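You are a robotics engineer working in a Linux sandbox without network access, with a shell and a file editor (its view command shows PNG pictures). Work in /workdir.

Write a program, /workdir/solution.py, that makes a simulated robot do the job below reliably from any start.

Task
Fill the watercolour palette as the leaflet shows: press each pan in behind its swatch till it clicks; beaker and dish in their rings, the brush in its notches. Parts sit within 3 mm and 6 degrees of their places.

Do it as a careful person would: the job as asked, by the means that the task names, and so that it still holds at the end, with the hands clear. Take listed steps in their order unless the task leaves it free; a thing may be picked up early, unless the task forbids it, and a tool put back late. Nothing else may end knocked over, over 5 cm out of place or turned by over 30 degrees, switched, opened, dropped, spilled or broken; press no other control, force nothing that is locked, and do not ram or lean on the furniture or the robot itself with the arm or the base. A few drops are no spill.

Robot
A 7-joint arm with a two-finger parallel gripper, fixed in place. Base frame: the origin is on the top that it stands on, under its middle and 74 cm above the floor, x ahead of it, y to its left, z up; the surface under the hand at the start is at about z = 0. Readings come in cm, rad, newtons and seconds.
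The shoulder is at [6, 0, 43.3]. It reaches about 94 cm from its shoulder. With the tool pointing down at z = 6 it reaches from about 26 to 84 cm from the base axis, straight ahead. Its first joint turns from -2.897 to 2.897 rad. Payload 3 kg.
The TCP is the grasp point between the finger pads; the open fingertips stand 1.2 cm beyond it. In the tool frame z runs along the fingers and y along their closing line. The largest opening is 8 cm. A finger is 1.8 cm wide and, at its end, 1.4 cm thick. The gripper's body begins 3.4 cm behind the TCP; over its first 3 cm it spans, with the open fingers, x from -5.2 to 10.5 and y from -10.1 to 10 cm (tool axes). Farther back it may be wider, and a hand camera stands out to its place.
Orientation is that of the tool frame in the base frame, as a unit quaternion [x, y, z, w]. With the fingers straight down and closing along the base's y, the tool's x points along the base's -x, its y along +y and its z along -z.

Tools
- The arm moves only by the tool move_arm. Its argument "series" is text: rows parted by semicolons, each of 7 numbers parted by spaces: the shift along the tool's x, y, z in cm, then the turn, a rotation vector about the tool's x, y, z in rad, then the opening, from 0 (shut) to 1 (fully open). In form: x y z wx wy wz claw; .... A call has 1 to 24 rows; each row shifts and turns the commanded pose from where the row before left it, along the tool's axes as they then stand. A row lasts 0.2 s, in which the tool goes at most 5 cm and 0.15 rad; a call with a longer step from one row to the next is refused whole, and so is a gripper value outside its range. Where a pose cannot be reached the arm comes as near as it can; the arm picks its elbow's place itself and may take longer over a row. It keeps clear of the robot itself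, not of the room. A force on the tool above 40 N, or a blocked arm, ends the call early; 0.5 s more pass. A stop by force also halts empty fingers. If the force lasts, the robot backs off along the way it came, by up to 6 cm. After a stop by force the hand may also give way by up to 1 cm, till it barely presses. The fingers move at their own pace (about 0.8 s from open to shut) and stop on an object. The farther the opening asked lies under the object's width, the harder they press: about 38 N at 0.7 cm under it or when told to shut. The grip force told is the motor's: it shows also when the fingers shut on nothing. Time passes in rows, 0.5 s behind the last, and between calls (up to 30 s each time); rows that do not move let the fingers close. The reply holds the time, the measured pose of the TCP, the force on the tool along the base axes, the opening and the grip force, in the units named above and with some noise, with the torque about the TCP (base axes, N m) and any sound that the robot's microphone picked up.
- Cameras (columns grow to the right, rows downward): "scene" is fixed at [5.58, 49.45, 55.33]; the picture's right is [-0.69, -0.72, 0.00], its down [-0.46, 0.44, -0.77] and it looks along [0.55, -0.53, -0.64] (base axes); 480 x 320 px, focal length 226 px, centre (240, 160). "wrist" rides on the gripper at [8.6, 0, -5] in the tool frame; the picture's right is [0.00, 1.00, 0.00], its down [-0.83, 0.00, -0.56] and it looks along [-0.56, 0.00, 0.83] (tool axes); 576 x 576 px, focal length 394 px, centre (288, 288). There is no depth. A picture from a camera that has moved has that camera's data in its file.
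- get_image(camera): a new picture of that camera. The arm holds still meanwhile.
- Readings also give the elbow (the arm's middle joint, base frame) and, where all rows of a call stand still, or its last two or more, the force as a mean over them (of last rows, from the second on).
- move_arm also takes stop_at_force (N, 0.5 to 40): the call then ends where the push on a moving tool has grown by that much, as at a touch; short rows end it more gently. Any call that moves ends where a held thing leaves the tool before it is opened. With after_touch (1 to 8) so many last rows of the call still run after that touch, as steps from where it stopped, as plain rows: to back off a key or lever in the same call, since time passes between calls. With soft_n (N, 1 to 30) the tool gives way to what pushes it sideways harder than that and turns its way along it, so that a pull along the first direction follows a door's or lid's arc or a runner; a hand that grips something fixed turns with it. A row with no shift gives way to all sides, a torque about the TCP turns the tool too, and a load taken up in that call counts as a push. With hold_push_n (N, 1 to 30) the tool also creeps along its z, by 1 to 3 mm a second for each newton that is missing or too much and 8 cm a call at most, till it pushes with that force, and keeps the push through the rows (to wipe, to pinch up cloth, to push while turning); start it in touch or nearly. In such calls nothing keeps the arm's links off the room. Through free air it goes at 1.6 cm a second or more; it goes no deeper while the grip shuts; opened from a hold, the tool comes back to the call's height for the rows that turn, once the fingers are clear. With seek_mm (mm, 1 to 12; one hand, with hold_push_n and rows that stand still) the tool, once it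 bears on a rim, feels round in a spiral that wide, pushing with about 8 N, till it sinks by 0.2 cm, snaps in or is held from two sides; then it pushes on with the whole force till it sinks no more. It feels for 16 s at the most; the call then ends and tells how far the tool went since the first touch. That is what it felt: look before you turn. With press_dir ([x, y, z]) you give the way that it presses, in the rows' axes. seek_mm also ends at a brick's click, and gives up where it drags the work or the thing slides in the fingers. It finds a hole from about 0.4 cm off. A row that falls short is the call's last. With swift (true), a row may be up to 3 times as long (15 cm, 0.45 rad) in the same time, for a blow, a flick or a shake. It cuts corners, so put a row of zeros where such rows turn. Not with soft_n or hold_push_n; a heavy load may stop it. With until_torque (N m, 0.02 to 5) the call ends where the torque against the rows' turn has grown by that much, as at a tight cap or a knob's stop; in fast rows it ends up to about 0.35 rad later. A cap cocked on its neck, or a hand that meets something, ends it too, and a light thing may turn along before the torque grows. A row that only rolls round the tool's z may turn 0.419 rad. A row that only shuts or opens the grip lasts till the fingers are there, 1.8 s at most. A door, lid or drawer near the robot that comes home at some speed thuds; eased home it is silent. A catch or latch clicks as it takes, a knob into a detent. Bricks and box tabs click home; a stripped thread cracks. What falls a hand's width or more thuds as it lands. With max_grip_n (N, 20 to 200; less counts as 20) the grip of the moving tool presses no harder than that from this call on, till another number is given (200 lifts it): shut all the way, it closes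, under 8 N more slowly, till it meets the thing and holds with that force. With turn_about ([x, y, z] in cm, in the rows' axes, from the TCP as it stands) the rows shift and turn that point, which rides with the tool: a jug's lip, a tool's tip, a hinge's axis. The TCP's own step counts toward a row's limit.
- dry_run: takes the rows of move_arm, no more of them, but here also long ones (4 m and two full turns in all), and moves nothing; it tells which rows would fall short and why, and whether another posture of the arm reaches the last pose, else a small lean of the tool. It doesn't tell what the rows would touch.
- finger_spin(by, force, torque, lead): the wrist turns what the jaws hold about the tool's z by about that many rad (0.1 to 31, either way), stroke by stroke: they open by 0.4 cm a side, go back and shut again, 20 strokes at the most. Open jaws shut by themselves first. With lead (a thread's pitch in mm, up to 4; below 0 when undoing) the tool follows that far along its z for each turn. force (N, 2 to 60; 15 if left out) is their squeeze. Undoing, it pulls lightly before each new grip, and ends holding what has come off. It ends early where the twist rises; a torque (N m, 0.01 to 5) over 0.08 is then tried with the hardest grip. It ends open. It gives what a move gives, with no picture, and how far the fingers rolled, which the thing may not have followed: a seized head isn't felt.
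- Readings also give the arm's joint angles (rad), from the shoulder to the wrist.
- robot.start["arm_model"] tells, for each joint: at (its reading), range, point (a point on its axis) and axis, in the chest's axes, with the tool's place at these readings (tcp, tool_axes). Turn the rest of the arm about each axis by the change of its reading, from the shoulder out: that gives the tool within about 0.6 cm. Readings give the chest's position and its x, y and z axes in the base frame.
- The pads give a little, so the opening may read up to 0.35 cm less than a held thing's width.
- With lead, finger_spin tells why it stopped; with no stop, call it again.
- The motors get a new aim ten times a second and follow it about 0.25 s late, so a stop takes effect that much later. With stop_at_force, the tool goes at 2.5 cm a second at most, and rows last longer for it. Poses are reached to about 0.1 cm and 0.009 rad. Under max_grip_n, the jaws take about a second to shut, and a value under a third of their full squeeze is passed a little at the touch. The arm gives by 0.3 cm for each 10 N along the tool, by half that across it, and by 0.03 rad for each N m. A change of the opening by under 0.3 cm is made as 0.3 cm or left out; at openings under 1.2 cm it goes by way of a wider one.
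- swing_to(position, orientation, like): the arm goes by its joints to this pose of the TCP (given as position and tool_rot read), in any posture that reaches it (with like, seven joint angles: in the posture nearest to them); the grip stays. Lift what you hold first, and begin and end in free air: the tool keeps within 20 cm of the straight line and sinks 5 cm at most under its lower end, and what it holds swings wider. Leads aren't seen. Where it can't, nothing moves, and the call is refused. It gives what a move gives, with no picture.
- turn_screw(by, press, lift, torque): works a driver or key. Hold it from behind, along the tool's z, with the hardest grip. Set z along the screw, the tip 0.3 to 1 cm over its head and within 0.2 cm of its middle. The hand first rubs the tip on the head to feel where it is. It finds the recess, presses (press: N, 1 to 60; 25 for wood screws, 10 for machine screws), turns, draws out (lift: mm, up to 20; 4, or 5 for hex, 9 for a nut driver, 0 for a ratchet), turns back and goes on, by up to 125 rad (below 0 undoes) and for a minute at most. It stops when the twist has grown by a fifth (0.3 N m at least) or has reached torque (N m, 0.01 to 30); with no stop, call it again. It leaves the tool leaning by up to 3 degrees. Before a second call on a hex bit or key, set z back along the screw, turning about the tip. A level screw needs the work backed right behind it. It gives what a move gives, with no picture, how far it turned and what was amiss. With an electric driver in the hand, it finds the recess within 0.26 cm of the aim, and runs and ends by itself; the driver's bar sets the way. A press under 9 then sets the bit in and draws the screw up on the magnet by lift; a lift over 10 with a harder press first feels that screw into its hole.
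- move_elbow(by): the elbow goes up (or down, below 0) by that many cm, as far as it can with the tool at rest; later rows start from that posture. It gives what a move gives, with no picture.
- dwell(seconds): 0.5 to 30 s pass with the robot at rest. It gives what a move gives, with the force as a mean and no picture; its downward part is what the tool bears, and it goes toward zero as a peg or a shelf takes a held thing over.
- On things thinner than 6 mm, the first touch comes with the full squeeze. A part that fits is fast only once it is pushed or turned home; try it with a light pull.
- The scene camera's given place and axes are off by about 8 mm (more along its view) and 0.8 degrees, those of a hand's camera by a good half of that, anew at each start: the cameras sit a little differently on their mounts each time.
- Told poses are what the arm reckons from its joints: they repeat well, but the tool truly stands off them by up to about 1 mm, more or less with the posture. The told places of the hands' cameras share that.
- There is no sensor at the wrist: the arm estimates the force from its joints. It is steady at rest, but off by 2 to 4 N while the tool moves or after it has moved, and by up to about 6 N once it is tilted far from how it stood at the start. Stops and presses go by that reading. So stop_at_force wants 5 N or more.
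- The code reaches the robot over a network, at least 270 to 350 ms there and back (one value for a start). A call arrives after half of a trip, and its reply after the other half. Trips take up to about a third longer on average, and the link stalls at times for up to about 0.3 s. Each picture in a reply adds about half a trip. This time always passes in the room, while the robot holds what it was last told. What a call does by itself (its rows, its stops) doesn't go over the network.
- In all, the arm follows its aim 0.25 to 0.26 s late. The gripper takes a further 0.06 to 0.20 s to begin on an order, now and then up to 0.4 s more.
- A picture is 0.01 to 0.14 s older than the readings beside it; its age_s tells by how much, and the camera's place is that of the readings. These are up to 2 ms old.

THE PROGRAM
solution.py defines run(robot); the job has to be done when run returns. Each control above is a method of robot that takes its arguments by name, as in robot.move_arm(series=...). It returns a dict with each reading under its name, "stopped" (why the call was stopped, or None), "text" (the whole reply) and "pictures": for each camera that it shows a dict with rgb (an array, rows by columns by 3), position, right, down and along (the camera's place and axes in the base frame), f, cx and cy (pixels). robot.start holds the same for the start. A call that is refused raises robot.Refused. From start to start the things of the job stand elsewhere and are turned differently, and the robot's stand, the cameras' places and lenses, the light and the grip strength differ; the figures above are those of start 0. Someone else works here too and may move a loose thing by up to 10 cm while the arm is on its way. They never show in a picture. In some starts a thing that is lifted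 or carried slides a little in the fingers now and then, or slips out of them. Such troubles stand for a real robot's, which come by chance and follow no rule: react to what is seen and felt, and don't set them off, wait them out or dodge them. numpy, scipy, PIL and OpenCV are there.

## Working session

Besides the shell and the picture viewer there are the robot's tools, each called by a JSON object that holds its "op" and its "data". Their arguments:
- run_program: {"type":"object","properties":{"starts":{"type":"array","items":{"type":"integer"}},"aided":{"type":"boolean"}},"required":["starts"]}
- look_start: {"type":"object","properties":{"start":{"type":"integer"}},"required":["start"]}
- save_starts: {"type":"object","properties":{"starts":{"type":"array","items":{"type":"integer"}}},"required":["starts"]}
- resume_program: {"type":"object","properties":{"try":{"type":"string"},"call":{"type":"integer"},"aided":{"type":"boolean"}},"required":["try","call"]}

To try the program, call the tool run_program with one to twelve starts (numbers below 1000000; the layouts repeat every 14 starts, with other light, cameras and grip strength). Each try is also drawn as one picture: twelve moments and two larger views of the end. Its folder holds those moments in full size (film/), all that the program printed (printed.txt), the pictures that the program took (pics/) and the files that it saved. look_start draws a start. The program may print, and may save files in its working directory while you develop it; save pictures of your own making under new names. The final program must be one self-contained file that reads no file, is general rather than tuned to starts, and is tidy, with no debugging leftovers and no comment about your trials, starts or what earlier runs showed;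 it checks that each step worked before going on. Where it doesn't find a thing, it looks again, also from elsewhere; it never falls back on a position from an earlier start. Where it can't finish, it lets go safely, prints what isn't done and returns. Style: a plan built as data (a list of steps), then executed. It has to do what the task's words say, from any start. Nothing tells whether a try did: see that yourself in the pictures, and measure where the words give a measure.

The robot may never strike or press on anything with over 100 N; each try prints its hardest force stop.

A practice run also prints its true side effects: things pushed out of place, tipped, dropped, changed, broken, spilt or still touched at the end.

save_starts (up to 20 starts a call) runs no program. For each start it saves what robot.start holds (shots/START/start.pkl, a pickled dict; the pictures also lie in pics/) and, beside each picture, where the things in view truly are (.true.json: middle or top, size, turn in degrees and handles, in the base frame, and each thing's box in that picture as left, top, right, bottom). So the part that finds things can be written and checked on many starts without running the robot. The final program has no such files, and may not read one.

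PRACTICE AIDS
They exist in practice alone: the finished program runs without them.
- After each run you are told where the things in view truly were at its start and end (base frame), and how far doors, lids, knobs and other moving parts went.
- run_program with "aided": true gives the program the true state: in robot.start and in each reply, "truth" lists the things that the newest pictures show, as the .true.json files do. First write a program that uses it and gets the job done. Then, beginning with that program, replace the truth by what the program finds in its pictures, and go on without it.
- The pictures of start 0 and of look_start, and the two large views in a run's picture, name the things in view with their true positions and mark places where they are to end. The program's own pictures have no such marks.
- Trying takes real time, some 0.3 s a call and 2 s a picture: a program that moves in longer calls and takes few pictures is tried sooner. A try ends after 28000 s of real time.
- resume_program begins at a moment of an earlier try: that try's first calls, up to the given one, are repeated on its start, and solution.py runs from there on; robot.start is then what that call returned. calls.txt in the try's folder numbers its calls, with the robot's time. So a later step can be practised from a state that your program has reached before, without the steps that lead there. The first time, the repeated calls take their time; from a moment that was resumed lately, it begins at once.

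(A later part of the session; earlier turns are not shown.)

```bash
cd /workdir && cat src/10_head.py src/20_geom.py src/25_kit.py
```

```text
"""Fill the watercolour palette: twelve pans, the beaker, the dish and the brush.

The wrist camera finds the board, is calibrated on its swatches and then finds the loose
things.  Each step of PLAN fetches one thing, measures how it sits in the fingers, sets it
into its place and checks the result.  Lengths are in cm, angles in rad.
"""
import itertools
from dataclasses import dataclass, field

import cv2
import numpy as np
from scipy.ndimage import map_coordinates
from scipy.optimize import least_squares, linear_sum_assignment
from scipy.spatial.transform import Rotation

# ---------------------------------------------------------------------------------------
# The kit.  Board frame: origin in the middle of its top, x toward the rings, y to the back.
# ---------------------------------------------------------------------------------------

PAINTS = {
    "yellow": (232, 180, 55), "orange": (230, 90, 20), "red": (197, 20, 8),
    "pink": (225, 120, 145), "purple": (115, 70, 148), "blue": (42, 78, 157),
    "teal": (32, 140, 130), "green": (55, 132, 25), "brown": (124, 62, 30),
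    "black": (56, 45, 41), "grey": (162, 154, 148), "white": (226, 216, 203),
}
WOOD = (163, 124, 85)
BOARD_TOP = 1.8
PITCH = 2.9
COLUMNS = -3.95 + PITCH * (np.arange(6) - 2.5)
BAYS = np.array([(x, y, 0.0) for y in (5.5, -1.5) for x in COLUMNS])
SWATCHES = BAYS - (0.0, 3.26, 0.0)
SWATCH_HALF = (1.09, 0.76)


# ---------------------------------------------------------------------------------------
# Geometry.  Poses are 4 x 4 matrices; most helpers also take stacks of them.
# ---------------------------------------------------------------------------------------

FINGERS_DOWN = np.diag([-1.0, 1.0, -1.0, 1.0])


def wrap(angle, period=2 * np.pi):
    return (angle + period / 2) % period - period / 2


def pose(x=0.0, y=0.0, z=0.0, yaw=0.0, pitch=0.0, roll=0.0):
    """A shift and a turn; a positive pitch lifts the x axis."""
    x, y, z, yaw, pitch, roll = np.broadcast_arrays(x, y, z, yaw, pitch, roll)
    cy, sy, cp, sp, cr, sr = (f(a) for a in (yaw, -pitch, roll) for f in (np.cos, np.sin))
    zero = np.zeros(x.shape)
    cells = [cy * cp, cy * sp * sr - sy * cr, cy * sp * cr + sy * sr, x,
             sy * cp, sy * sp * sr + cy * cr, sy * sp * cr - cy * sr, y,
             -sp, cp * sr, cp * cr, z,
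             zero, zero, zero, zero + 1]
    return np.stack(cells, -1).reshape(x.shape + (4, 4))


def numbers(T):
    """The six arguments of pose() that give T."""
    return np.stack([T[..., 0, 3], T[..., 1, 3], T[..., 2, 3],
                     np.arctan2(T[..., 1, 0], T[..., 0, 0]),
                     np.arcsin(np.clip(T[..., 2, 0], -1, 1)),
                     np.arctan2(T[..., 2, 1], T[..., 2, 2])], -1)


def frame(axes, origin):
    T = np.eye(4)
    T[:3, :3], T[:3, 3] = Rotation.from_matrix(axes).as_matrix(), origin
    return T


def apply(T, points):
    """Points (n, 3) under a pose or a stack of poses."""
    return np.asarray(points, float) @ np.swapaxes(T[..., :3, :3], -1, -2) + T[..., None, :3, 3]


def inv(T):
    return np.linalg.inv(T)


def unit(vectors):
    return vectors / (np.linalg.norm(vectors, axis=-1, keepdims=True) + 1e-12)


def grid(*axes):
    return np.array(list(itertools.product(*axes)), float)


def steps(half, step):
    """Values from -half to half, zero among them."""
    n = int(round(half / step))
    return np.arange(-n, n + 1) * step


def circle(radius, z, n=36):
    a = np.linspace(0, 2 * np.pi, n, endpoint=False)
    return np.c_[radius * np.cos(a), radius * np.sin(a), np.full(n, z)]


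def rectangle(half_x, half_y, z, along_x, along_y):
    """Points on the four sides of a level rectangle, at the given places along them."""
    return np.array([(x, s * half_y, z) for s in (-1, 1) for x in along_x]
                    + [(s * half_x, y, z) for s in (-1, 1) for y in along_y])


def box(x, y, z):
    """A box between the given limits, as the matrix that maps the cube -1..1 onto it."""
    limits = np.array([x, y, z], float)
    return pose(*limits.mean(1)) @ np.diag([*np.ptp(limits, axis=1) / 2, 1.0])


def drum(radius, z):
    """Four boxes that together make an upright octagon."""
    side = radius * np.tan(np.pi / 8)
    return pose(yaw=np.arange(4) * np.pi / 4) @ box((-radius, radius), (-side, side), z)


def gaps(a, b):
    """How far apart boxes are at least, pair by pair; below zero where they overlap."""
    edges = np.swapaxes(np.concatenate([a[:, :3, :3], b[:, :3, :3]], 2), 1, 2)
    crosses = np.cross(edges[:, :3, None], edges[:, None, 3:]).reshape(-1, 9, 3)
    axes = np.concatenate([edges, crosses + 1e-9], 1)
    axes /= np.linalg.norm(axes, axis=2, keepdims=True)
    apart = np.abs(axes @ (a - b)[:, :3, 3:])[..., 0]
    return (apart - np.abs(axes @ np.swapaxes(edges, 1, 2)).sum(2)).max(1)


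def clearance(bodies, obstacles, enough=3.0):
    """For each body (n, boxes, 4, 4) its least gap to the obstacles."""
    parts = bodies.reshape(-1, 4, 4)
    reach = np.abs(parts[:, None, :3, :3]).sum(-1) + np.abs(obstacles[:, :3, :3]).sum(-1)
    near = np.abs(parts[:, None, :3, 3] - obstacles[:, :3, 3]) < reach + enough
    i, j = np.nonzero(near.all(-1))
    least = np.full(len(bodies), enough)
    np.minimum.at(least, i // bodies.shape[1], gaps(parts[i], obstacles[j]))
    return least


def behind(eye, points, boxes):
    """Whether the line from the eye to each point passes through one of the boxes."""
    start, end = (apply(inv(boxes), p) for p in ([eye], points))
    low, high = ((side - start) / (end - start + 1e-9) for side in (-1, 1))
    enter, leave = np.minimum(low, high).max(-1), np.maximum(low, high).min(-1)
    return ((enter < leave) & (enter < 1) & (leave > 0)).any(0)


# ---------------------------------------------------------------------------------------
# The things, each in a frame about its middle
# ---------------------------------------------------------------------------------------

def wireframe(section, profile, creases, spacing):
    """Points on the edges of a body with the cross-section section(r, z) at each r and z of a profile.

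    A point comes with the direction of its edge and the normals of the two faces that meet there.
    A crease shows wherever one of them is turned to the eye, any other edge only in the outline.
    """
    rings = np.array([section(r, z) for r, z in profile])
    ahead = np.roll(rings, -1, 1)
    normals = unit(np.cross((ahead - rings)[:-1] + (ahead - rings)[1:], np.diff(rings + ahead, axis=0)))
    lines = [(rings[k, i], ahead[k, i], normals[k - 1, i], normals[k, i], True)
             for k in creases for i in range(rings.shape[1])]
    lines += [(rings[k, i], rings[k + 1, i], normals[k, i - 1], normals[k, i], False)
              for k, i in np.ndindex(normals.shape[:2]) if normals[k, i - 1] @ normals[k, i] < 0.999]
    points = [(a + share * (b - a), unit(b - a), *faces)
              for a, b, *faces in lines
              for share in np.linspace(0, 1, 2 * int(np.linalg.norm(b - a) / spacing) + 3)[1::2]]
    return [np.array(column) for column in zip(*points)]


def vessel_wires(section, radius, foot, half_height, wall, spacing):
    h = half_height
    return wireframe(section, ((0, -h), (foot, -h), (radius, h), (radius - wall, h), (0, h)), (1, 2, 3), spacing)


def pan_section(r, z):
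    x, y, cut = r, r + 0.55, max(0.01, r - 0.88)
    half = np.array([(x, cut - y, z), (x, y - cut, z), (x - cut, y, z), (cut - x, y, z)])
    return np.vstack([half, half * (-1, -1, 1)])


def brush_section(r, x):
    return circle(r, x, 12)[:, (2, 0, 1)]


@dataclass(eq=False)
class Shape:
    half: tuple
    turns: np.ndarray  # those that leave it the same
    heights: tuple  # of the fingertips over its foot, in a grasp
    wires: list
    patch: np.ndarray  # points over which its own colour shows
    round: bool = False

    @property
    def solid(self):
        x, y, z = self.half
        return drum(x, (-z, z)) if self.round else box((-x, x), (-y, y), (-z, z))[None]


ANY_TURN = pose(yaw=np.radians(np.arange(0, 360, 15)))
BRUSH_PROFILE = ((0, -9.2), (0.25, -9.15), (0.53, -8), (0.66, -6.3), (0.66, 3.85), (0.66, 5.95), (0.66, 6.9),
                 (0.44, 8.0), (0.06, 9.1))
PAN = Shape((1.05, 1.6, 0.7), pose(yaw=[0, np.pi]), (0.62, 0.27),
            vessel_wires(pan_section, 1.05, 1.0, 0.68, 0.16, 0.45), grid((-0.4, 0.4), (-0.9, 0, 0.9), [0]))
BEAKER = Shape((2.25, 2.25, 2.6), ANY_TURN, (2.6, 0.6),
               vessel_wires(circle, 2.24, 2.21, 2.6, 0.3, 0.7), circle(1.3, 0, 8), round=True)
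DISH = Shape((2.75, 2.75, 1.0), ANY_TURN, (0.72, 0.3),
             vessel_wires(circle, 2.77, 2.7, 1.0, 0.33, 0.7), circle(1.5, 0, 8), round=True)
BRUSH = Shape((9.1, 0.6, 0.6), pose(yaw=[0]), (-0.2, 0.2),
              wireframe(brush_section, BRUSH_PROFILE, (1, 4, 5), 0.8), grid(range(-8, 4), [0], [0]))
# Where the brush differs from what is next to it: a channel, points that are high in it, and low ones.
BRUSH_MARKS = [("red", *(grid(np.arange(-7.5, 3.5, 1.5), (-y, y), [z]) for y, z in ((0.3, 0.3), (1.2, 0)))),
               ("red", *(grid(x, (-0.2, 0, 0.2), [0.3]) for x in ((-8.4, 3.1), (-10, 4.6)))),
               ("white", *(grid((6.6, 7.2, 7.8), (-y, y), [0]) for y in (1.2, 0.15))),
               ("white", *(grid([x], steps(0.3, 0.15), [0.5]) for x in (5.2, 6.7)))]

# How a thing can lie: upright, on one of its sides or ends, or upside down.
FACES = pose(pitch=np.pi * np.array([0, 0.5, -0.5, 0, 0, 1]), roll=np.pi * np.array([0, 0, 0, 0.5, -0.5, 0]))
QUARTER_TURNS = np.array([0, 1, 1, 1, 1, 2])

BOARD_SOLID = np.array(
    [box((-14.5, 14.5), (-10, 10), (-BOARD_TOP, 0))]
    + [box((-12.7, 4.8), (y - 2.05, y + 2.05), (0, 0.4)) for y in (5.5, -1.5)]
    + [box((x - 0.5, x + 0.5), (-9.7, -5.9), (0, 1.8)) for x in (-5, 3)]
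    + [*pose(9.8, 5.8) @ drum(2.82, (0, 1.15)), *pose(9.8, -1.8) @ drum(3.27, (0, 0.47))])
REST_SOLID = np.array([box((-6.1, 4.9), (-2, 2), (-1.9, -1.2))]
                      + [box((x - 0.5, x + 0.5), (-1.8, 1.8), (-1.9, 0.4)) for x in (-4.6, 3.4)])
# The leaflet's frame: origin in the middle of its lower edge, y up the sheet.
LEAFLET_SIZE = (42.0, 29.7)
LEAFLET_LEAN = 1.103
LEAFLET_SOLID = np.array([box((-21, 21), (0, 29.7), (-8, 0)),
                          pose(roll=-LEAFLET_LEAN) @ box((-21, 21), (11, 19.5), (0, 20))])


@dataclass(eq=False)
class Thing:
    """A part of the kit: its place in the board frame, and where it was last seen."""
    name: str
    shape: Shape
    place: np.ndarray
    pose: np.ndarray = None
    done: bool = False


def resting(T):
    """The frame of a thing turned so that z points up, and the number of the face it lies on."""
    face = np.argmax((T @ inv(FACES))[:, 2, 2])
    return T @ inv(FACES[face]), face


class Trouble(Exception):
    """Something did not go as meant."""
```

```bash
cd /workdir && cat src/30_view.py src/40_fit.py
```

```text
# ---------------------------------------------------------------------------------------
# Pictures
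# ---------------------------------------------------------------------------------------

def finger_blocks(opening):
    """Corner points of the tip and the shank of both fingers, in the tool frame."""
    w = opening / 2
    tip = grid((-0.8, 0.8), (w + 0.15, w + 1.46), (-0.7, 1.15))
    shank = np.vstack([grid((-1.0, 1.0), (w + 0.5, w + 1.6), (-0.5,)),
                       grid((-1.1, 1.1), (w + 1.3, w + 3.0), (-2.3, -3.6))])
    return [block * (1, side, 1) for block in (tip, shank) for side in (-1, 1)]


def sample(image, pixels):
    """The image's values at the pixels, and zero outside it."""
    flat = np.clip(pixels, -9, 9999).astype(np.float32).reshape(-1, 2)
    padded = np.pad(flat, ((0, 1024 - len(flat) % 1024), (0, 0))).reshape(-1, 1024, 2)
    values = cv2.remap(image, padded, None, cv2.INTER_LINEAR).reshape((-1,) + image.shape[2:])
    return values[:len(flat)].reshape(pixels.shape[:-1] + image.shape[2:])


def told_camera(picture):
    return frame(np.transpose([picture[k] for k in ("right", "down", "along")]), picture["position"])


class View:
    """A wrist picture, with the camera's pose and what the fingers and other screens hide."""

    def __init__(self, picture, in_tool, opening, mount, screens):
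        self.rgb = picture["rgb"].astype(np.float32)
        self.f, self.centre = picture["f"], np.array([picture["cx"], picture["cy"]]) - 0.5
        self.told = told_camera(picture)
        self.tool, self.opening, self.screens = self.told @ inv(in_tool), opening, screens
        self.channels = {}
        self.remount(mount)

    def remount(self, mount):
        """Take up a new estimate of how the camera sits on its mount."""
        self.camera = self.told @ mount
        rows, columns = self.rgb.shape[:2]
        pixels = grid(range(2, rows, 4), range(2, columns, 4))[:, ::-1]
        far = apply(self.camera, 100 * np.c_[(pixels - self.centre) / self.f, np.ones(len(pixels))])
        hidden = cv2.resize(np.uint8(behind(self.eye, far, self.screens)).reshape(rows // 4, -1), (columns, rows))
        for block in finger_blocks(self.opening):
            corners = self.project(apply(self.tool, block)).round().astype(np.int32)
            cv2.fillConvexPoly(hidden, cv2.convexHull(corners), 1)
        self.clear = np.float32(1 - cv2.dilate(hidden, np.ones((7, 7), np.uint8)))

    @property
    def eye(self):
        return self.camera[:3, 3]

    def project(self, points, camera=None):
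        camera = self.camera if camera is None else camera
        local = (points - camera[:3, 3]) @ camera[:3, :3]
        return local[..., :2] / np.maximum(local[..., 2:], 0.01) * self.f + self.centre

    def pixel_size(self, point):
        return np.linalg.norm(point - self.eye) / self.f

    def read(self, image, points):
        return sample(image, self.project(points))

    def sees(self, points):
        return self.read(self.clear, points) > 0.99

    def channel(self, name):
        """A picture in which one kind of surface is bright, whatever the light."""
        if name not in self.channels:
            r, g, b = np.moveaxis(np.log(cv2.GaussianBlur(self.rgb, (0, 0), 0.6) + 25), -1, 0)
            self.channels[name] = {"white": np.minimum(np.minimum(r, g), b), "blue": b - r,
                                   "red": r - g, "cool": (g + b) / 2 - r}[name]
        return self.channels[name]

    def edges(self, blur):
        """Edge strength, evened out between light and shade, as a vector at twice the edge's angle."""
        if blur not in self.channels:
            if blur:
                self.channels[blur] = cv2.GaussianBlur(self.edges(0), (0, 0), blur)
            else:
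                colours = np.log(cv2.GaussianBlur(self.rgb, (0, 0), 0.7) + 15) @ np.float32(2 * np.eye(3) - 1 / 3)
                gx, gy = (cv2.Sobel(colours, -1, order, 1 - order) / 8 for order in (1, 0))
                field = np.dstack([(gy * gy - gx * gx).mean(-1), -2 * (gx * gy).mean(-1)])
                slope = np.linalg.norm(field, axis=2, keepdims=True) ** 0.5 + 1e-6
                self.channels[0] = field / slope / (cv2.dilate(slope, np.ones((5, 5), np.uint8))[..., None] + 0.04)
        return self.channels[blur]

    def overlay(self, wires, poses, slack):
        """For each pose, how many points of a wireframe lie on edges, give or take slack, and how many show."""
        points, directions, left, right, crease = wires
        local = np.float32(inv(self.camera) @ poses)
        eyes = -(local[:, None, :3, 3] @ local[:, :3, :3])[:, 0]
        left, right = (eyes @ normals.T > (points * normals).sum(1) for normals in (left, right))
        k, i = np.nonzero((left ^ right) | left & crease)
        at = (np.float32(points) @ np.swapaxes(local[:, :3, :3], 1, 2) + local[:, None, :3, 3])[k, i]
        along = (np.float32(directions) @ np.swapaxes(local[:, :3, :3], 1, 2))[k, i]
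        dx, dy = (along[:, :2] * at[:, 2:] - at[:, :2] * along[:, 2:]).T
        uv = at[:, :2] / np.maximum(at[:, 2:], 0.01) * self.f + self.centre
        blur = slack * self.f / np.median(np.linalg.norm(eyes, axis=1))
        a, b = sample(self.edges(slack and 2 ** round(np.log2(blur))), uv).T
        shown = sample(self.clear, uv)
        on_edge = shown * (a * (dx * dx - dy * dy) + 2 * b * dx * dy) / (dx * dx + dy * dy + 1e-9)
        kind = 2 * k + (np.abs(directions[i, 0]) > 0.7)
        return np.array([np.bincount(kind, w, 2 * len(poses)).reshape(-1, 2) for w in (on_edge, shown)])


def level_grid(centre, half, step, z):
    """A square of points (rows, columns, 3) at height z."""
    x, y = np.meshgrid(centre[0] + steps(half, step), centre[1] + steps(half, step))
    return np.stack([x, y, np.full(x.shape, z)], -1)


def peaks(image, spacing, least, most):
    """Rows and columns of the highest local maxima."""
    top = cv2.dilate(image, np.ones((spacing, spacing), np.uint8))
    rows, columns = np.nonzero((image == top) & (image > least))
    order = np.argsort(-image[rows, columns])[:most]
    return rows[order], columns[order]


def climb(score, start, step, rounds=4):
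    """Maximise score(stack of poses) over the pose numbers that have a step, ever more finely."""
    moves = grid(*[(-s, 0, s) if s else (0,) for s in step])
    best = numbers(start)
    for _ in range(rounds):
        for _ in range(4):
            values = score(pose(*(best + moves).T))
            move = moves[np.argmax(values - 1e-9 * np.abs(moves).sum(1))]
            best = best + move
            if not move.any():
                break
        moves = moves / 2
    return pose(*best), values.max()


# ---------------------------------------------------------------------------------------
# The board
# ---------------------------------------------------------------------------------------

def spot_board(view):
    """The pose at which the row of colours matches the picture best, and how well."""
    gaps = np.delete(SWATCHES, (5, 11), 0) + (PITCH / 2, 0, 0)
    points = np.vstack([SWATCHES, gaps])
    wanted = np.log(np.array(list(PAINTS.values()) + [PAINTS["white"]] * len(gaps)) + 25.0)
    colours = np.log(cv2.GaussianBlur(view.rgb, (0, 0), 1.0) + 25)
    stress = np.eye(3) - 0.2

    def score(poses):
        where = apply(poses, points)
        seen = view.sees(where)[..., None]
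        count = seen.sum(1, keepdims=True) + 1e-6
        a, b = ((c - (c * seen).sum(1, keepdims=True) / count) @ stress * seen
                for c in (view.read(colours, where), wanted[None]))
        match = (a * b).sum((1, 2)) / np.sqrt((a * a).sum((1, 2)) * (b * b).sum((1, 2)) + 1e-6)
        return match * (count.ravel() > 0.7 * len(points))

    plane = level_grid(view.eye, 80, 0.3, BOARD_TOP)
    cool = view.read(view.channel("cool"), plane) * view.sees(plane)
    turns = pose(yaw=np.radians(np.arange(0, 360, 3)))
    guesses = [pose(*spot) @ turns @ pose(*-SWATCHES[k]) for k in (5, 6)
               for spot in plane[peaks(cv2.GaussianBlur(cool, (0, 0), 1.5), 7, 0.15, 30)]]
    if not guesses:
        return None, 0.0
    guesses = np.concatenate(guesses)
    return climb(score, guesses[np.argmax(score(guesses))], (0.3, 0.3, 0, 0.02, 0, 0), 3)


def swatch_marks(view, board, slack):
    """The middles of the swatches in view: their numbers and their pixels."""
    white = view.channel("white")
    sides = ((-0.7, -0.35, 0, 0.35, 0.7), (-0.4, -0.2, 0, 0.2, 0.4))
    inner, outer = (rectangle(SWATCH_HALF[0] + d, SWATCH_HALF[1] + d, 0, *sides) for d in (-0.12, 0.12))
    inners, outers = (np.vstack([ring + s for s in SWATCHES[:11]]) for ring in (inner, outer))

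    def contrast(poses):
        a, b = apply(poses, outers), apply(poses, inners)
        return ((view.read(white, a) - view.read(white, b)) * view.sees(a) * view.sees(b)).sum(-1)

    middle = apply(board, SWATCHES).mean(0)
    nearer = pose(*np.outer(steps(2 * slack, 0.4), (view.eye - middle) / np.linalg.norm(view.eye - middle)).T)
    shifts = (nearer[:, None] @ board @ pose(*grid(steps(slack, 0.1), steps(slack, 0.1)).T)).reshape(-1, 4, 4)
    board, _ = climb(contrast, shifts[np.argmax(contrast(shifts))], (0.06, 0.06, 0.15, 0.008, 0, 0), 2)
    offsets = steps(0.22, 0.02)
    ribs = np.stack([rectangle(SWATCH_HALF[0] + d, SWATCH_HALF[1] + d, 0, *sides) for d in offsets])
    found, pixels = [], []
    for k, middle in enumerate(SWATCHES[:11]):
        where = apply(board, ribs + middle)
        if not view.sees(where).all():
            continue
        profile = np.exp(view.read(white, where)).reshape(len(offsets), 4, -1).mean(-1)
        slope = np.gradient(profile, axis=0)
        weight = np.maximum(slope - 0.5 * slope.max(0), 0) + 1e-9
        front, back, left, right = offsets @ weight / weight.sum(0)
        rise = (profile.max(0) - profile[0]) / profile.max(0)
        if rise.min() > 0.08 and max(abs(front + back), abs(left + right)) < 0.17:
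            found.append(k)
            pixels.append(view.project(apply(board, [middle + ((right - left) / 2, (back - front) / 2, 0)]))[0])
    return np.array(found, int), np.reshape(pixels, (-1, 2))


def calibrate(views, boards):
    """The camera's offset on its mount, the board's pose and the error left in pixels.

    Each view comes with the pose at which it shows the board before calibration.
    """
    def errors(v):
        mount, place = pose(*v[:6]), pose(*v[6:])
        return np.concatenate([(view.project(apply(place, SWATCHES[found]), view.told @ mount) - pixels).ravel()
                               for view, found, pixels in sightings])

    def cost(v):
        return np.r_[errors(v), v[:3] / 1.0, v[3:6] / 0.02, (v[8] - BOARD_TOP) / 0.05]

    fit = np.r_[np.zeros(6), numbers(boards[0])[:4]]
    for slack in (0.5, 0.2):
        sightings = [(view, *swatch_marks(view, board, slack)) for view, board in zip(views, boards)]
        if sum(len(found) >= 5 for _, found, _ in sightings) < 3:
            return np.eye(4), boards[0], np.inf
        fit = least_squares(cost, fit, loss="soft_l1", x_scale="jac").x
        boards = [pose(*fit[6:])] * len(views)
        for view in views:
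            view.remount(pose(*fit[:6]))
    return pose(*fit[:6]), boards[0], np.sqrt(np.mean(errors(fit) ** 2))


# ---------------------------------------------------------------------------------------
# Finding things in pictures
# ---------------------------------------------------------------------------------------

def contrast(views, marks, poses):
    """How clearly, from -1 to 1, the first points of the marks outshine the second in their channels."""
    total, count = 0, 1
    for view, (channel, *points) in itertools.product(views, marks):
        a, b = (view.project(apply(poses, p)) for p in points)
        seen = sample(view.clear, a) * sample(view.clear, b)
        image = view.channel(channel)
        total += (seen * np.tanh(3 * (sample(image, a) - sample(image, b)))).sum(1)
        count += seen.sum(1)
    return total / count


def match(views, shape, poses, slack=0):
    """How well a shape fits the pictures at each pose, from 0 to about 0.7."""
    on_edges, shown = sum(view.overlay(shape.wires, poses, slack) for view in views)
    edges = 0.6 * on_edges.sum(1) / (shown.sum(1) + 4) + 0.4 * (on_edges / (shown + 2)).min(1)
    return 0.6 * edges + 0.4 * contrast(views, BRUSH_MARKS, poses) if shape is BRUSH else edges


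def fit(views, shape, guess, spread, about=None, trust=0.02):
    """The best pose of a shape near a guess, and its match.

    The spread tells how far the guess may be off in each of the numbers of a pose, in the frame
    about; trust is the share of its match that a pose loses by lying that far off.
    """
    about = pose(*guess[:3, 3]) if about is None else about
    spread, step = np.array(spread, float), np.repeat([0.2, 0.2 / max(shape.half)], 3)
    weights = trust * (spread > 0) / (spread + 1e-9) ** 2

    def score(moves, slack=0):
        return match(views, shape, about @ moves @ inv(about) @ guess, slack) / (1 + numbers(moves) ** 2 @ weights)

    moves = pose(*grid(*map(steps, spread, step)).T)
    starts = moves[np.argsort(-score(moves, 0.08))[:3]]
    move, value = max((climb(score, start, 0.4 * step * (spread > 0), 3) for start in starts), key=lambda r: r[1])
    return about @ move @ inv(about) @ guess, value


def showing(views, shape, T):
    """The views in which most of a thing is to be seen."""
    return [view for view in views if view.sees(apply(T, shape.wires[0])).mean() > 0.6]


def level_spread(shape, face, reach):
    """How far a guess may be off for a thing that lies flat on a face."""
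    turn = 0 if shape.round and QUARTER_TURNS[face] != 1 else min(0.2, reach / max(shape.half))
    return reach, reach, 0, turn, 0, 0


def tint(colour, ground=WOOD):
    """Hue (two numbers) and brightness of a colour, set against the ground it lies on."""
    logs = [np.log(np.asarray(c, np.float32) + 15) for c in (colour, ground)]
    hue, ground_hue = (h / (np.linalg.norm(h, axis=-1, keepdims=True) + 0.5) for h in map(np.diff, logs))
    brightness = logs[0].max(-1, keepdims=True) - logs[1].max(-1, keepdims=True)
    return np.concatenate([hue - ground_hue, np.tanh(brightness)], -1)


def tint_seen(view, shape, T):
    """The tint of the top of a thing."""
    top = pose(z=0.85 * np.abs(T[2, :3]) @ shape.half) @ T
    patch, ground = apply(top, shape.patch), circle(4.5, 0) + T[:3, 3] * (1, 1, 0)
    return tint(*(np.median(view.read(view.rgb, points)[view.sees(points) | ~view.sees(points).any()], 0)
                  for points in (patch, ground)))


def spot(view, shape, face, colours, floor, allowed, most):
    """The likeliest poses in a picture of a shape in one of the colours, lying on a face."""
    height = np.abs(FACES[face, 2, :3]) @ shape.half
    plane = level_grid(view.eye, 60, 0.25, floor + 1.85 * height)
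    rgb = view.read(view.rgb, plane)
    tints = tint(cv2.GaussianBlur(rgb, (0, 0), 1), cv2.medianBlur(np.uint8(rgb), 45))
    wanted = tint(colours)
    along = tints @ unit(wanted).T
    likely = (along > 0.25 * np.linalg.norm(wanted, axis=1)) & (along > 0.6 * np.linalg.norm(tints, axis=2)[..., None])
    likely = np.float32(likely.any(2) & view.sees(plane))
    cells = plane[cv2.dilate(likely, np.ones((3, 3), np.uint8)) > 0] - (0, 0, 0.85 * height)
    cells = cells[allowed(view.eye, cells)]
    step = level_spread(shape, face, 0.4)[3]
    turns = pose(yaw=np.arange(0, np.pi if shape is PAN and QUARTER_TURNS[face] != 1 else 2 * np.pi, step or 7))
    turns = turns @ FACES[face]
    patches = cells[:, None, None, :2] + apply(turns, shape.patch)[..., :2]
    covered = sample(likely, (patches - plane[0, 0, :2]) / 0.25).mean(-1)
    i, j = np.unravel_index(np.argsort(-covered, None)[:min(2 * 10 ** 7 // len(shape.wires[0]), np.sum(covered > 0.5))], covered.shape)
    poses, found = pose(*cells[i].T) @ turns[j], []
    if len(poses):
        parts = np.array_split(poses, len(poses) // 4000 + 1)
        values = covered[i, j] ** 0.5 * np.concatenate([match([view], shape, part, 0.1) for part in parts])
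        while len(found) < most and values.max() > 0.1:
            found.append(poses[np.argmax(values)])
            values[np.linalg.norm((poses - found[-1])[:, :3, 3], axis=1) < 1.5] = 0
    return [T for T in found if showing([view], shape, T)]


def spot_leaflet(views, board):
    """The pose behind the board at which the border of a white sheet fits the pictures best."""
    width, height = LEAFLET_SIZE
    border = [("white", *(rectangle(width / 2 + d, height / 2 + d, 0, steps(20, 2), steps(13, 2)) + (0, height / 2, 0)
                          for d in (-0.4, 0.4)))]

    def sheet(moves):
        return board @ pose(0, 17, -BOARD_TOP) @ moves @ pose(roll=LEAFLET_LEAN)

    def score(moves):
        return contrast(views, border, sheet(moves))

    moves = pose(*grid([0], steps(7, 0.5), [0], steps(0.3, 0.025)).T)
    moves = moves[np.argsort(-score(moves))[:12], None] @ pose(steps(14, 0.5))
    moves = moves.reshape(-1, 4, 4)
    move, value = climb(score, moves[np.argmax(score(moves))], (0.3, 0.3, 0, 0.012, 0, 0), 3)
    return sheet(move), value
```

```bash
cd /workdir && cat src/50_arm.py src/60_plan.py
```

```text
# ---------------------------------------------------------------------------------------
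# The arm
# ---------------------------------------------------------------------------------------

FINGERTIP = 1.22
FULL_OPENING = 8.0
SHOULDER = np.array([6.0, 0.0, 0.0])
FINGER_SOLID = np.array([box((-0.9, 0.9), (0, 1.46), (-0.7, FINGERTIP)),
                         box((-1.05, 1.05), (0.3, 2.3), (-1.6, -0.5)), box((-1.1, 1.1), (0.9, 3.0), (-3.6, -1.6))])
PALM_SOLID = np.array([box((-2.2, 2.2), (-8.5, 8.5), (-6, -3.4)), box((-2.4, 2.4), (-10.1, 10.1), (-11, -4.0)),
                       box((-3.2, 3.2), (-7, 7), (-11, -5.5)), box((-5.2, 0), (-2, 2), (-11, -4.4)),
                       box((0, 10.6), (-2.6, 2.6), (-12, -6.0)), *drum(5.0, (-29, -11))])
STAND_SOLID = np.array([box((-19.5, 14.7), (-13.3, 21.4), (7, 10)), *drum(11, (0, 7)),
                        box((-9.5, 13.5), (-9, 9), (10, 24)), *pose(*SHOULDER) @ drum(7.5, (24, 50)),
                        box((-19.5, -12.5), (14, 21), (10, 90))])


def hand_solid(opening):
    """The boxes of the hand in the tool frame, for one opening or for several."""
    finger = pose(y=np.asarray(opening)[..., None] / 2) @ FINGER_SOLID
    palm = np.broadcast_to(PALM_SOLID, np.shape(opening) + PALM_SOLID.shape)
    return np.concatenate([palm, finger, pose(yaw=np.pi) @ finger], -3)


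def polar(tool):
    """Radius, bearing and height of the TCP about the shoulder, and the hand's turn from there."""
    x, y, z, yaw, pitch, roll = np.moveaxis(numbers(pose(*-SHOULDER) @ tool @ FINGERS_DOWN), -1, 0)
    bearing = np.arctan2(y, x)
    turn = wrap(yaw - bearing - np.pi / 4) + np.pi / 4
    return np.stack([np.hypot(x, y), bearing, z, turn, pitch, roll], -1)


def from_polar(radius, bearing, z, turn=0.0, pitch=0.0, roll=0.0):
    return pose(*SHOULDER, bearing) @ pose(radius, 0, z, turn, pitch, roll) @ FINGERS_DOWN


class Chain:
    """The arm's kinematics, from the model that the robot tells."""

    def __init__(self, start):
        model = start["arm_model"]
        chest = frame(np.transpose(start["chest axes"]), start["chest position"])
        self.zero = np.array(model["at"])
        self.low, self.high = np.transpose(model["range"]) + [[0.04], [-0.04]]
        self.points, self.axes = apply(chest, model["point"]), model["axis"] @ chest[:3, :3].T
        self.axes /= np.linalg.norm(self.axes, axis=1, keepdims=True)
        self.tool = chest @ frame(np.transpose(model["tool_axes"]), model["tcp"])
        self.limbs = np.array([self.limb(3, 4, 3, 7.5), self.limb(5, 6, 5, 5.5)])

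    def limb(self, first, last, across, radius):
        """A box round the link between two joints."""
        along = self.points[last] - self.points[first]
        length = np.linalg.norm(along)
        axes = np.c_[along / length, self.axes[across], np.cross(along / length, self.axes[across])]
        return frame(axes, self.points[first]) @ box((-radius, length + 5), (-radius - 1, radius + 1), (-radius, radius))

    def links(self, joints):
        """How each link has moved since the start (n, 7, 4, 4)."""
        turns = Rotation.from_rotvec(((joints - self.zero)[..., None] * self.axes).reshape(-1, 3))
        moved = np.tile(np.eye(4), (len(joints), 7, 1, 1))
        moved[..., :3, :3] = turns.as_matrix().reshape(-1, 7, 3, 3)
        moved[..., :3, 3] = self.points - (moved[..., :3, :3] @ self.points[..., None])[..., 0]
        for j in range(1, 7):
            moved[:, j] = moved[:, j - 1] @ moved[:, j]
        return moved

    def solid(self, joints, hand):
        """The boxes of forearm and wrist, and those given in the tool frame, in each posture."""
        links = self.links(joints)
        return np.concatenate([links[:, (3, 5)] @ self.limbs, links[:, 6:] @ self.tool @ hand], 1)

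    def solve(self, tools):
        """Joint angles for tool poses, with the elbow up, and whether each is reached."""
        _, bearing, _, turn, _, _ = polar(tools).T
        joints = np.tile([0, 0.3, 0, 2.3, 0, 0.6, 0], (len(tools), 1))
        joints[:, 0], joints[:, 6] = bearing, -turn
        elbow_up = np.diag([0, 0, 1e-3, 0, 0, 0, 0])
        for _ in range(30):
            links = self.links(joints)
            now = links[:, 6] @ self.tool
            axes = (links[..., :3, :3] @ self.axes[..., None])[..., 0]
            points = (links[..., :3, :3] @ self.points[..., None])[..., 0] + links[..., :3, 3]
            twist = Rotation.from_matrix(tools[:, :3, :3] @ np.swapaxes(now[:, :3, :3], 1, 2)).as_rotvec()
            error = np.c_[(tools - now)[:, :3, 3] / 30, twist]
            effects = np.concatenate([np.cross(axes, now[:, None, :3, 3] - points) / 30, axes], 2)
            for _ in range(2):
                normal = effects @ np.swapaxes(effects, 1, 2) + elbow_up + 3e-4 * np.eye(7)
                step = np.linalg.solve(normal, effects @ error[..., None] - (joints @ elbow_up)[..., None])[..., 0]
                effects[(joints <= self.low) & (step < 0) | (joints >= self.high) & (step > 0)] = 0
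            step *= np.minimum(1, 0.35 / (np.abs(step).max(1, keepdims=True) + 1e-9))
            joints = np.clip(joints + step, self.low, self.high)
        return joints, (np.linalg.norm(error, axis=1) < 0.003) & (np.abs(joints[:, 2]) < 0.6)


class Arm:
    """The robot's controls, in terms of tool poses."""

    def __init__(self, robot):
        self.robot, self.chain = robot, Chain(robot.start)
        self.note(robot.start)
        self.aim, self.opening = self.tool, min(self.width, FULL_OPENING)

    def note(self, reading):
        self.tool = frame(Rotation.from_quat(reading["tool_rot"]).as_matrix(), reading["position"])
        self.joints = np.array(reading["joint angles"])
        self.width, self.push = reading["grip_width"], reading["wrist_force"][2]
        self.stopped, self.clicked = reading["stopped"], "snap" in reading["text"]
        if self.stopped:
            self.aim = self.tool

    def rows(self, goal, pace):
        """The rows of a straight move from the commanded pose."""
        change = inv(self.aim) @ goal
        shift, turn = change[:3, 3], Rotation.from_matrix(change[:3, :3]).as_rotvec()
        n = int(max(np.linalg.norm(shift) / pace, np.linalg.norm(turn) / 0.1)) + 1
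        shifts = Rotation.from_rotvec(np.outer(np.arange(n), -turn / n)).apply(shift / n)
        return [" ".join(f"{v:.4f}" for v in (*s, *turn / n, self.opening / FULL_OPENING)) for s in shifts]

    def slide(self, goal, opening=None, pace=2.0, **options):
        """Go straight to a pose, at pace cm a row, and tell whether the arm got through."""
        if opening is not None:
            self.opening = min(opening, FULL_OPENING)
        rows, self.aim = self.rows(goal, pace), goal
        for i in range(0, len(rows), 24):
            self.note(self.robot.move_arm(series=";".join(rows[i:i + 24]), **options))
            if self.stopped:
                return False
        return True

    def grip(self, opening):
        self.slide(self.aim, opening)

    def reaches(self, goal):
        """Whether the straight way to a pose is in reach and clear of the robot itself."""
        return "fall short" not in self.robot.dry_run(series=";".join(self.rows(goal, 2.0)[:24]))["text"]

    def swing(self, goal, joints):
        try:
            reading = self.robot.swing_to(position=goal[:3, 3].tolist(), like=joints.tolist(),
                                          orientation=Rotation.from_matrix(goal[:3, :3]).as_quat().tolist())
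        except self.robot.Refused as refusal:
            raise Trouble(f"the arm refused a move ({refusal})")
        self.aim = goal
        self.note(reading)
        return not self.stopped


# ---------------------------------------------------------------------------------------
# Choosing grasps, places and routes
# ---------------------------------------------------------------------------------------

TABLE_SOLID = box((-200, 200), (-200, 200), (-10, 0))[None]
PICK_PLAY, RELEASE_PLAY = 1.2, 0.8
CARRY_LEVEL = 6.0
# Stops on a route: the share of the way, the rise, and the share of the way back to mid-reach.
ROUTES = ([[]] + [[(0.5, rise, 0)] for rise in (0, 2.5, 5)]
          + [[(0.25, rise, 0), (0.75, rise, 0)] for rise in (0, 2.5, 5)]
          + [[(share, rise, inward) for share in (0, 0.33, 0.67, 1)]
             for rise in (2.5, 5, 10, 20, 32) for inward in (0, 0.3, 0.8)])


@dataclass(eq=False)
class Grasp:
    """The tool's pose in the thing's frame, and the thing's pose in the tool frame once it is held."""
    thing: Thing
    tool: np.ndarray
    held: np.ndarray
    width: float
    opening: float
    cost: float


def over(T, solid, along=(0, 0, 1)):
    """A pose moved in a direction until its solid is at the level of carrying, or by 2 cm at least."""
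    boxes = T @ solid
    lowest = (boxes[:, 2, 3] - np.abs(boxes[:, 2, :3]).sum(1)).min()
    return pose(*np.multiply(along, max(2.0, CARRY_LEVEL - lowest) / along[2])) @ T


def aimed(target, distance, turn, pitch, in_tool):
    """The pose of the tool that puts a point into the middle of the picture."""
    x, y, z = np.transpose(target)
    heading = polar(pose(x, y))[..., 1] + turn
    return pose(x, y, z, heading, pitch) @ FINGERS_DOWN @ pose(*-apply(in_tool, [(0, 0, distance)])[0])


def grasps(thing):
    """Ways to take a thing as it lies, the plainest first.

    A grasp that is twisted or rolled a little leaves a thing with flat sides square in the fingers.
    """
    shape, face = thing.shape, resting(thing.pose)[1]
    half = np.abs(FACES[face, :3, :3]) @ shape.half
    circular = shape.round and QUARTER_TURNS[face] != 1
    turn, twist, pitch, roll, height, shift = grid(
        np.radians(np.arange(0, 360, 15 if circular else 90)),
        (0, -0.22, 0.22) if shape is PAN else (0,),
        np.radians([0, -10, 10, -20, 20, -27, 27, -33, 33, -40, -47]),
        (0, -0.2, 0.2, -0.4, 0.4) if shape is BRUSH else (0, -0.12, 0.12),
        shape.heights,
        (0, -1, 1, -2, 2) if shape is BRUSH else (0, -0.5, 0.5) if circular else (0,)).T
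    width = 2 * np.where(np.abs(np.sin(turn)) > 0.5, half[0], half[1])
    opening = width + PICK_PLAY + 2 * np.abs(twist)
    tips = pose(shift + 0.7 * np.sin(pitch), 0, height - half[2] + 0.9 * np.abs(np.sin(pitch)), 0, pitch)
    tools, squares = (inv(FACES[face]) @ T @ tips @ FINGERS_DOWN @ pose(z=-FINGERTIP)
                      for T in (pose(yaw=turn + twist, roll=roll), pose(yaw=turn, roll=roll * (shape is BRUSH))))
    cost = (1.5 * np.abs(pitch) + 4 * np.abs(twist) + 10 * np.abs(roll)
            + 0.3 * (height != shape.heights[0]) + 2 * np.abs(shift) / half[0])
    order = np.argsort(cost, kind="stable")
    return [Grasp(thing, tools[i], inv(squares[i]), width[i], opening[i], cost[i])
            for i in order[opening[order] < FULL_OPENING]]


class Bench:
    """What is known of the table, and which moves are free on it."""

    def __init__(self, chain, things):
        self.chain, self.things = chain, things
        self.board = self.leaflet = self.rest = None
        self.table_points = [np.zeros(2)]

    def supports(self):
        """Boxes that the fingertips may come very near to."""
        placed = ((self.board, BOARD_SOLID), (self.rest, REST_SOLID))
        return np.concatenate([TABLE_SOLID] + [T @ solid for T, solid in placed if T is not None])

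    def obstacles(self, *without):
        """All other boxes."""
        return np.concatenate([self.fixtures()] + [t.pose @ t.shape.solid for t in self.things
                                                   if t.pose is not None and t not in without])

    def fixtures(self):
        """The robot's stand, the leaflet and, since a wall may be there, all that lies behind it."""
        if self.leaflet is None:
            return STAND_SOLID
        back = (inv(self.board) @ self.leaflet)[1, 3] + 19.5
        wall = self.board @ box((-200, 200), (back, back + 100), (-10, 200))
        return np.concatenate([STAND_SOLID, self.leaflet @ LEAFLET_SOLID, [wall]])

    def ease(self, ways, hands, supports, obstacles):
        """The cost of taking each hand along its way (n, stops, 4, 4); infinite where it can't go."""
        cost, stops = np.full(len(ways), np.inf), ways.shape[1]
        hands = np.broadcast_to(hands, (len(ways),) + hands.shape[-3:])
        free = np.flatnonzero(clearance(ways[:, :1] @ hands, np.concatenate([supports, obstacles]), 0.2) > 0.1)
        if len(free):
            joints, reached = self.chain.solve(ways[free].reshape(-1, 4, 4))
            solid = self.chain.solid(joints, np.repeat(hands[free], stops, 0))
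            near, room = (clearance(solid, boxes, 1.0).reshape(-1, stops).min(1) for boxes in (supports, obstacles))
            strain = np.maximum(0, 0.3 - np.minimum(joints - self.chain.low, self.chain.high - joints)).sum(1)
            good = reached.reshape(-1, stops).all(1) & (near > 0.02) & (room > 0.1)
            cost[free[good]] = (2 * (1 - room) ** 2 + strain.reshape(-1, stops).max(1))[good]
        return cost

    def viewpoints(self, points, distance, in_tool, least=1):
        """A few poses of the tool from which the points are all seen, from about that distance."""
        near = np.linalg.norm(points[:, None] - points, axis=2) < 0.3 * distance
        aims = np.unique(np.round(near @ points / near.sum(1, keepdims=True) / (0.2 * distance)), axis=0,
                         return_index=True)[1]
        aim, turn, pitch = grid(aims, (0, -0.9, 0.9, 2.4), (-0.45, -0.2, -0.75, 0.05)).T
        middles = (near @ points / near.sum(1, keepdims=True))[aim.astype(int)]
        tools = aimed(middles, distance, turn, pitch, in_tool)
        cost = self.ease(tools[:, None], hand_solid(FULL_OPENING) @ np.diag([1.2, 1.2, 1.2, 1]),
                         pose(z=CARRY_LEVEL) @ TABLE_SOLID, self.obstacles())
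        cost += 0.3 * np.abs(turn) + np.abs(pitch + 0.45)
        tools, cost = tools[np.isfinite(cost)], cost[np.isfinite(cost)]
        seen = np.zeros((len(tools), len(points)), bool)
        for row, camera in zip(seen, tools @ in_tool):
            x, y, z = apply(inv(camera), points).T
            row[:] = ((np.abs(x) < 0.6 * z) & (y > -0.6 * z) & (y < 0.25 * z) & (z < 1.3 * distance)
                      & ~behind(camera[:3, 3], points, self.fixtures()))
        chosen = []
        while seen.size and seen.sum(1).max() >= least:
            best = np.argmax(seen.sum(1) / (1 + 0.3 * cost))
            chosen.append(tools[best])
            seen &= ~seen[best]
        return sorted(chosen, key=lambda tool: polar(tool)[1])

    def free_spot(self, thing):
        """A place on the bare table, in easy reach, at which a thing can be taken from all sides."""
        outline = cv2.convexHull(np.array(self.table_points, np.float32))
        spots = from_polar(*grid(np.arange(38, 66, 3), steps(2.4, 0.06), [0]).T)[:, :3, 3]
        spots = spots[[cv2.pointPolygonTest(outline, (x, y), False) > 0 for x, y, _ in spots]]
        others = np.concatenate([self.supports()[1:], self.obstacles(thing)])
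        room = clearance(pose(*spots.T)[:, None] @ box((0, 0.1), (0, 0.1), (0, 6)), others, 12.0)
        return spots[np.argmax(room - 0.05 * np.linalg.norm(spots - thing.pose[:3, 3], axis=1))]

    def choose_place(self, grasp, spot, final):
        """Where to put a held thing: its pose, whether that is its place, and the cost.

        If its place is out of the question it goes to the free spot, as upright as can be.
        """
        thing, tool = grasp.thing, inv(grasp.held)
        hand = hand_solid(grasp.width + RELEASE_PLAY)

        def best(poses, extra):
            ways = pose(z=[0, 1.5, 4.2]) @ (poses @ tool)[:, None]
            cost = extra + self.ease(ways, hand, self.supports(), self.obstacles(thing))
            cost += 0.05 * np.abs(polar(poses @ tool)[:, 3] - 0.5)
            return poses[np.argmin(cost)], cost.min()

        if final:
            place, cost = best(self.board @ thing.place @ thing.shape.turns, 0.0)
            if np.isfinite(cost):
                return place, True, cost
        face, lean, turn = grid(range(len(FACES)), (0, -0.2, 0.2), (0, np.pi / 2)).T
        faces = FACES[face.astype(int)]
        lying = pose(pitch=lean) @ pose(yaw=-numbers(faces @ tool @ FINGERS_DOWN)[:, 3]) @ faces
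        height = np.abs(lying[:, 2, :3]) @ thing.shape.half
        poses = pose(spot[0], spot[1], height, polar(pose(*spot))[1] + turn) @ lying
        place, cost = best(poses, 1.2 + 3 * QUARTER_TURNS[face.astype(int)] + 3 * np.abs(lean))
        return place, False, cost

    def choose_grasp(self, thing, final, shunned=(), without=()):
        """The grasp that costs least, with putting the thing down counted in; None if there is none."""
        options = [g for g in grasps(thing) if not any(np.allclose(g.tool, s.tool) for s in shunned)]
        supports = np.concatenate([self.supports(), thing.pose @ thing.shape.solid])
        obstacles, spot = self.obstacles(thing, *without), self.free_spot(thing)
        best, least = None, np.inf
        for batch in (options[i:i + 48] for i in range(0, len(options), 48)):
            if batch[0].cost >= least:
                break
            ways = thing.pose @ np.array([g.tool for g in batch])[:, None] @ pose(z=[0, -1.5, -3.5, -CARRY_LEVEL])
            costs = self.ease(ways, hand_solid([g.opening for g in batch]), supports, obstacles)
            costs += [g.cost for g in batch]
            for i in np.argsort(costs)[:6]:
                if costs[i] < least:
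                    total = costs[i] + self.choose_place(batch[i], spot, final)[2]
                    if total < least:
                        best, least = batch[i], total
        return best

    def routes(self, start, joints, goal, hand, *without):
        """Free routes for the hand, each a list of tool poses with their joint angles."""
        ends = polar(np.array([start, goal]))
        obstacles = np.concatenate([pose(z=CARRY_LEVEL - 2) @ TABLE_SOLID, self.obstacles(*without)])
        share, rise, inward = np.array([stop for route in ROUTES for stop in route]).T
        stops = ends[0] + np.outer(share, ends[1] - ends[0])
        stops[:, 0] += inward * (45 - stops[:, 0])
        stops[:, 2] = np.maximum(stops[:, 2], ends[:, 2].min() + rise)
        stops[:, 4:] *= 1 - inward[:, None]
        poses = np.concatenate([from_polar(*stops.T), [goal]])
        angles, reached = self.chain.solve(poses)
        tight = []
        for route, end in zip(ROUTES, np.cumsum([len(route) for route in ROUTES])):
            chosen = [*range(end - len(route), end), -1]
            if not reached[chosen].all():
                continue
            path = np.concatenate([np.linspace(a, b, 3 + int(np.abs(b - a).max() / 0.03))
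                                   for a, b in itertools.pairwise([joints, *angles[chosen]])])
            solid = self.chain.solid(path, hand)
            room = clearance(solid, obstacles, 1.5)
            gone = np.r_[0, np.cumsum(np.linalg.norm(np.diff(solid[:, -1, :3, 3], axis=0), axis=1))]
            wanted = np.minimum(1.5, np.minimum(room[0] + 0.2 * gone, room[-1] + 0.2 * (gone[-1] - gone)))
            if (room > wanted - 0.15).all():
                yield list(zip(poses[chosen], angles[chosen]))
            elif room.min() > min(0.1, room[0] - 0.05):
                tight.append((np.sum(np.maximum(0, wanted - room)), chosen))
        for _, chosen in sorted(tight):
            yield list(zip(poses[chosen], angles[chosen]))
```

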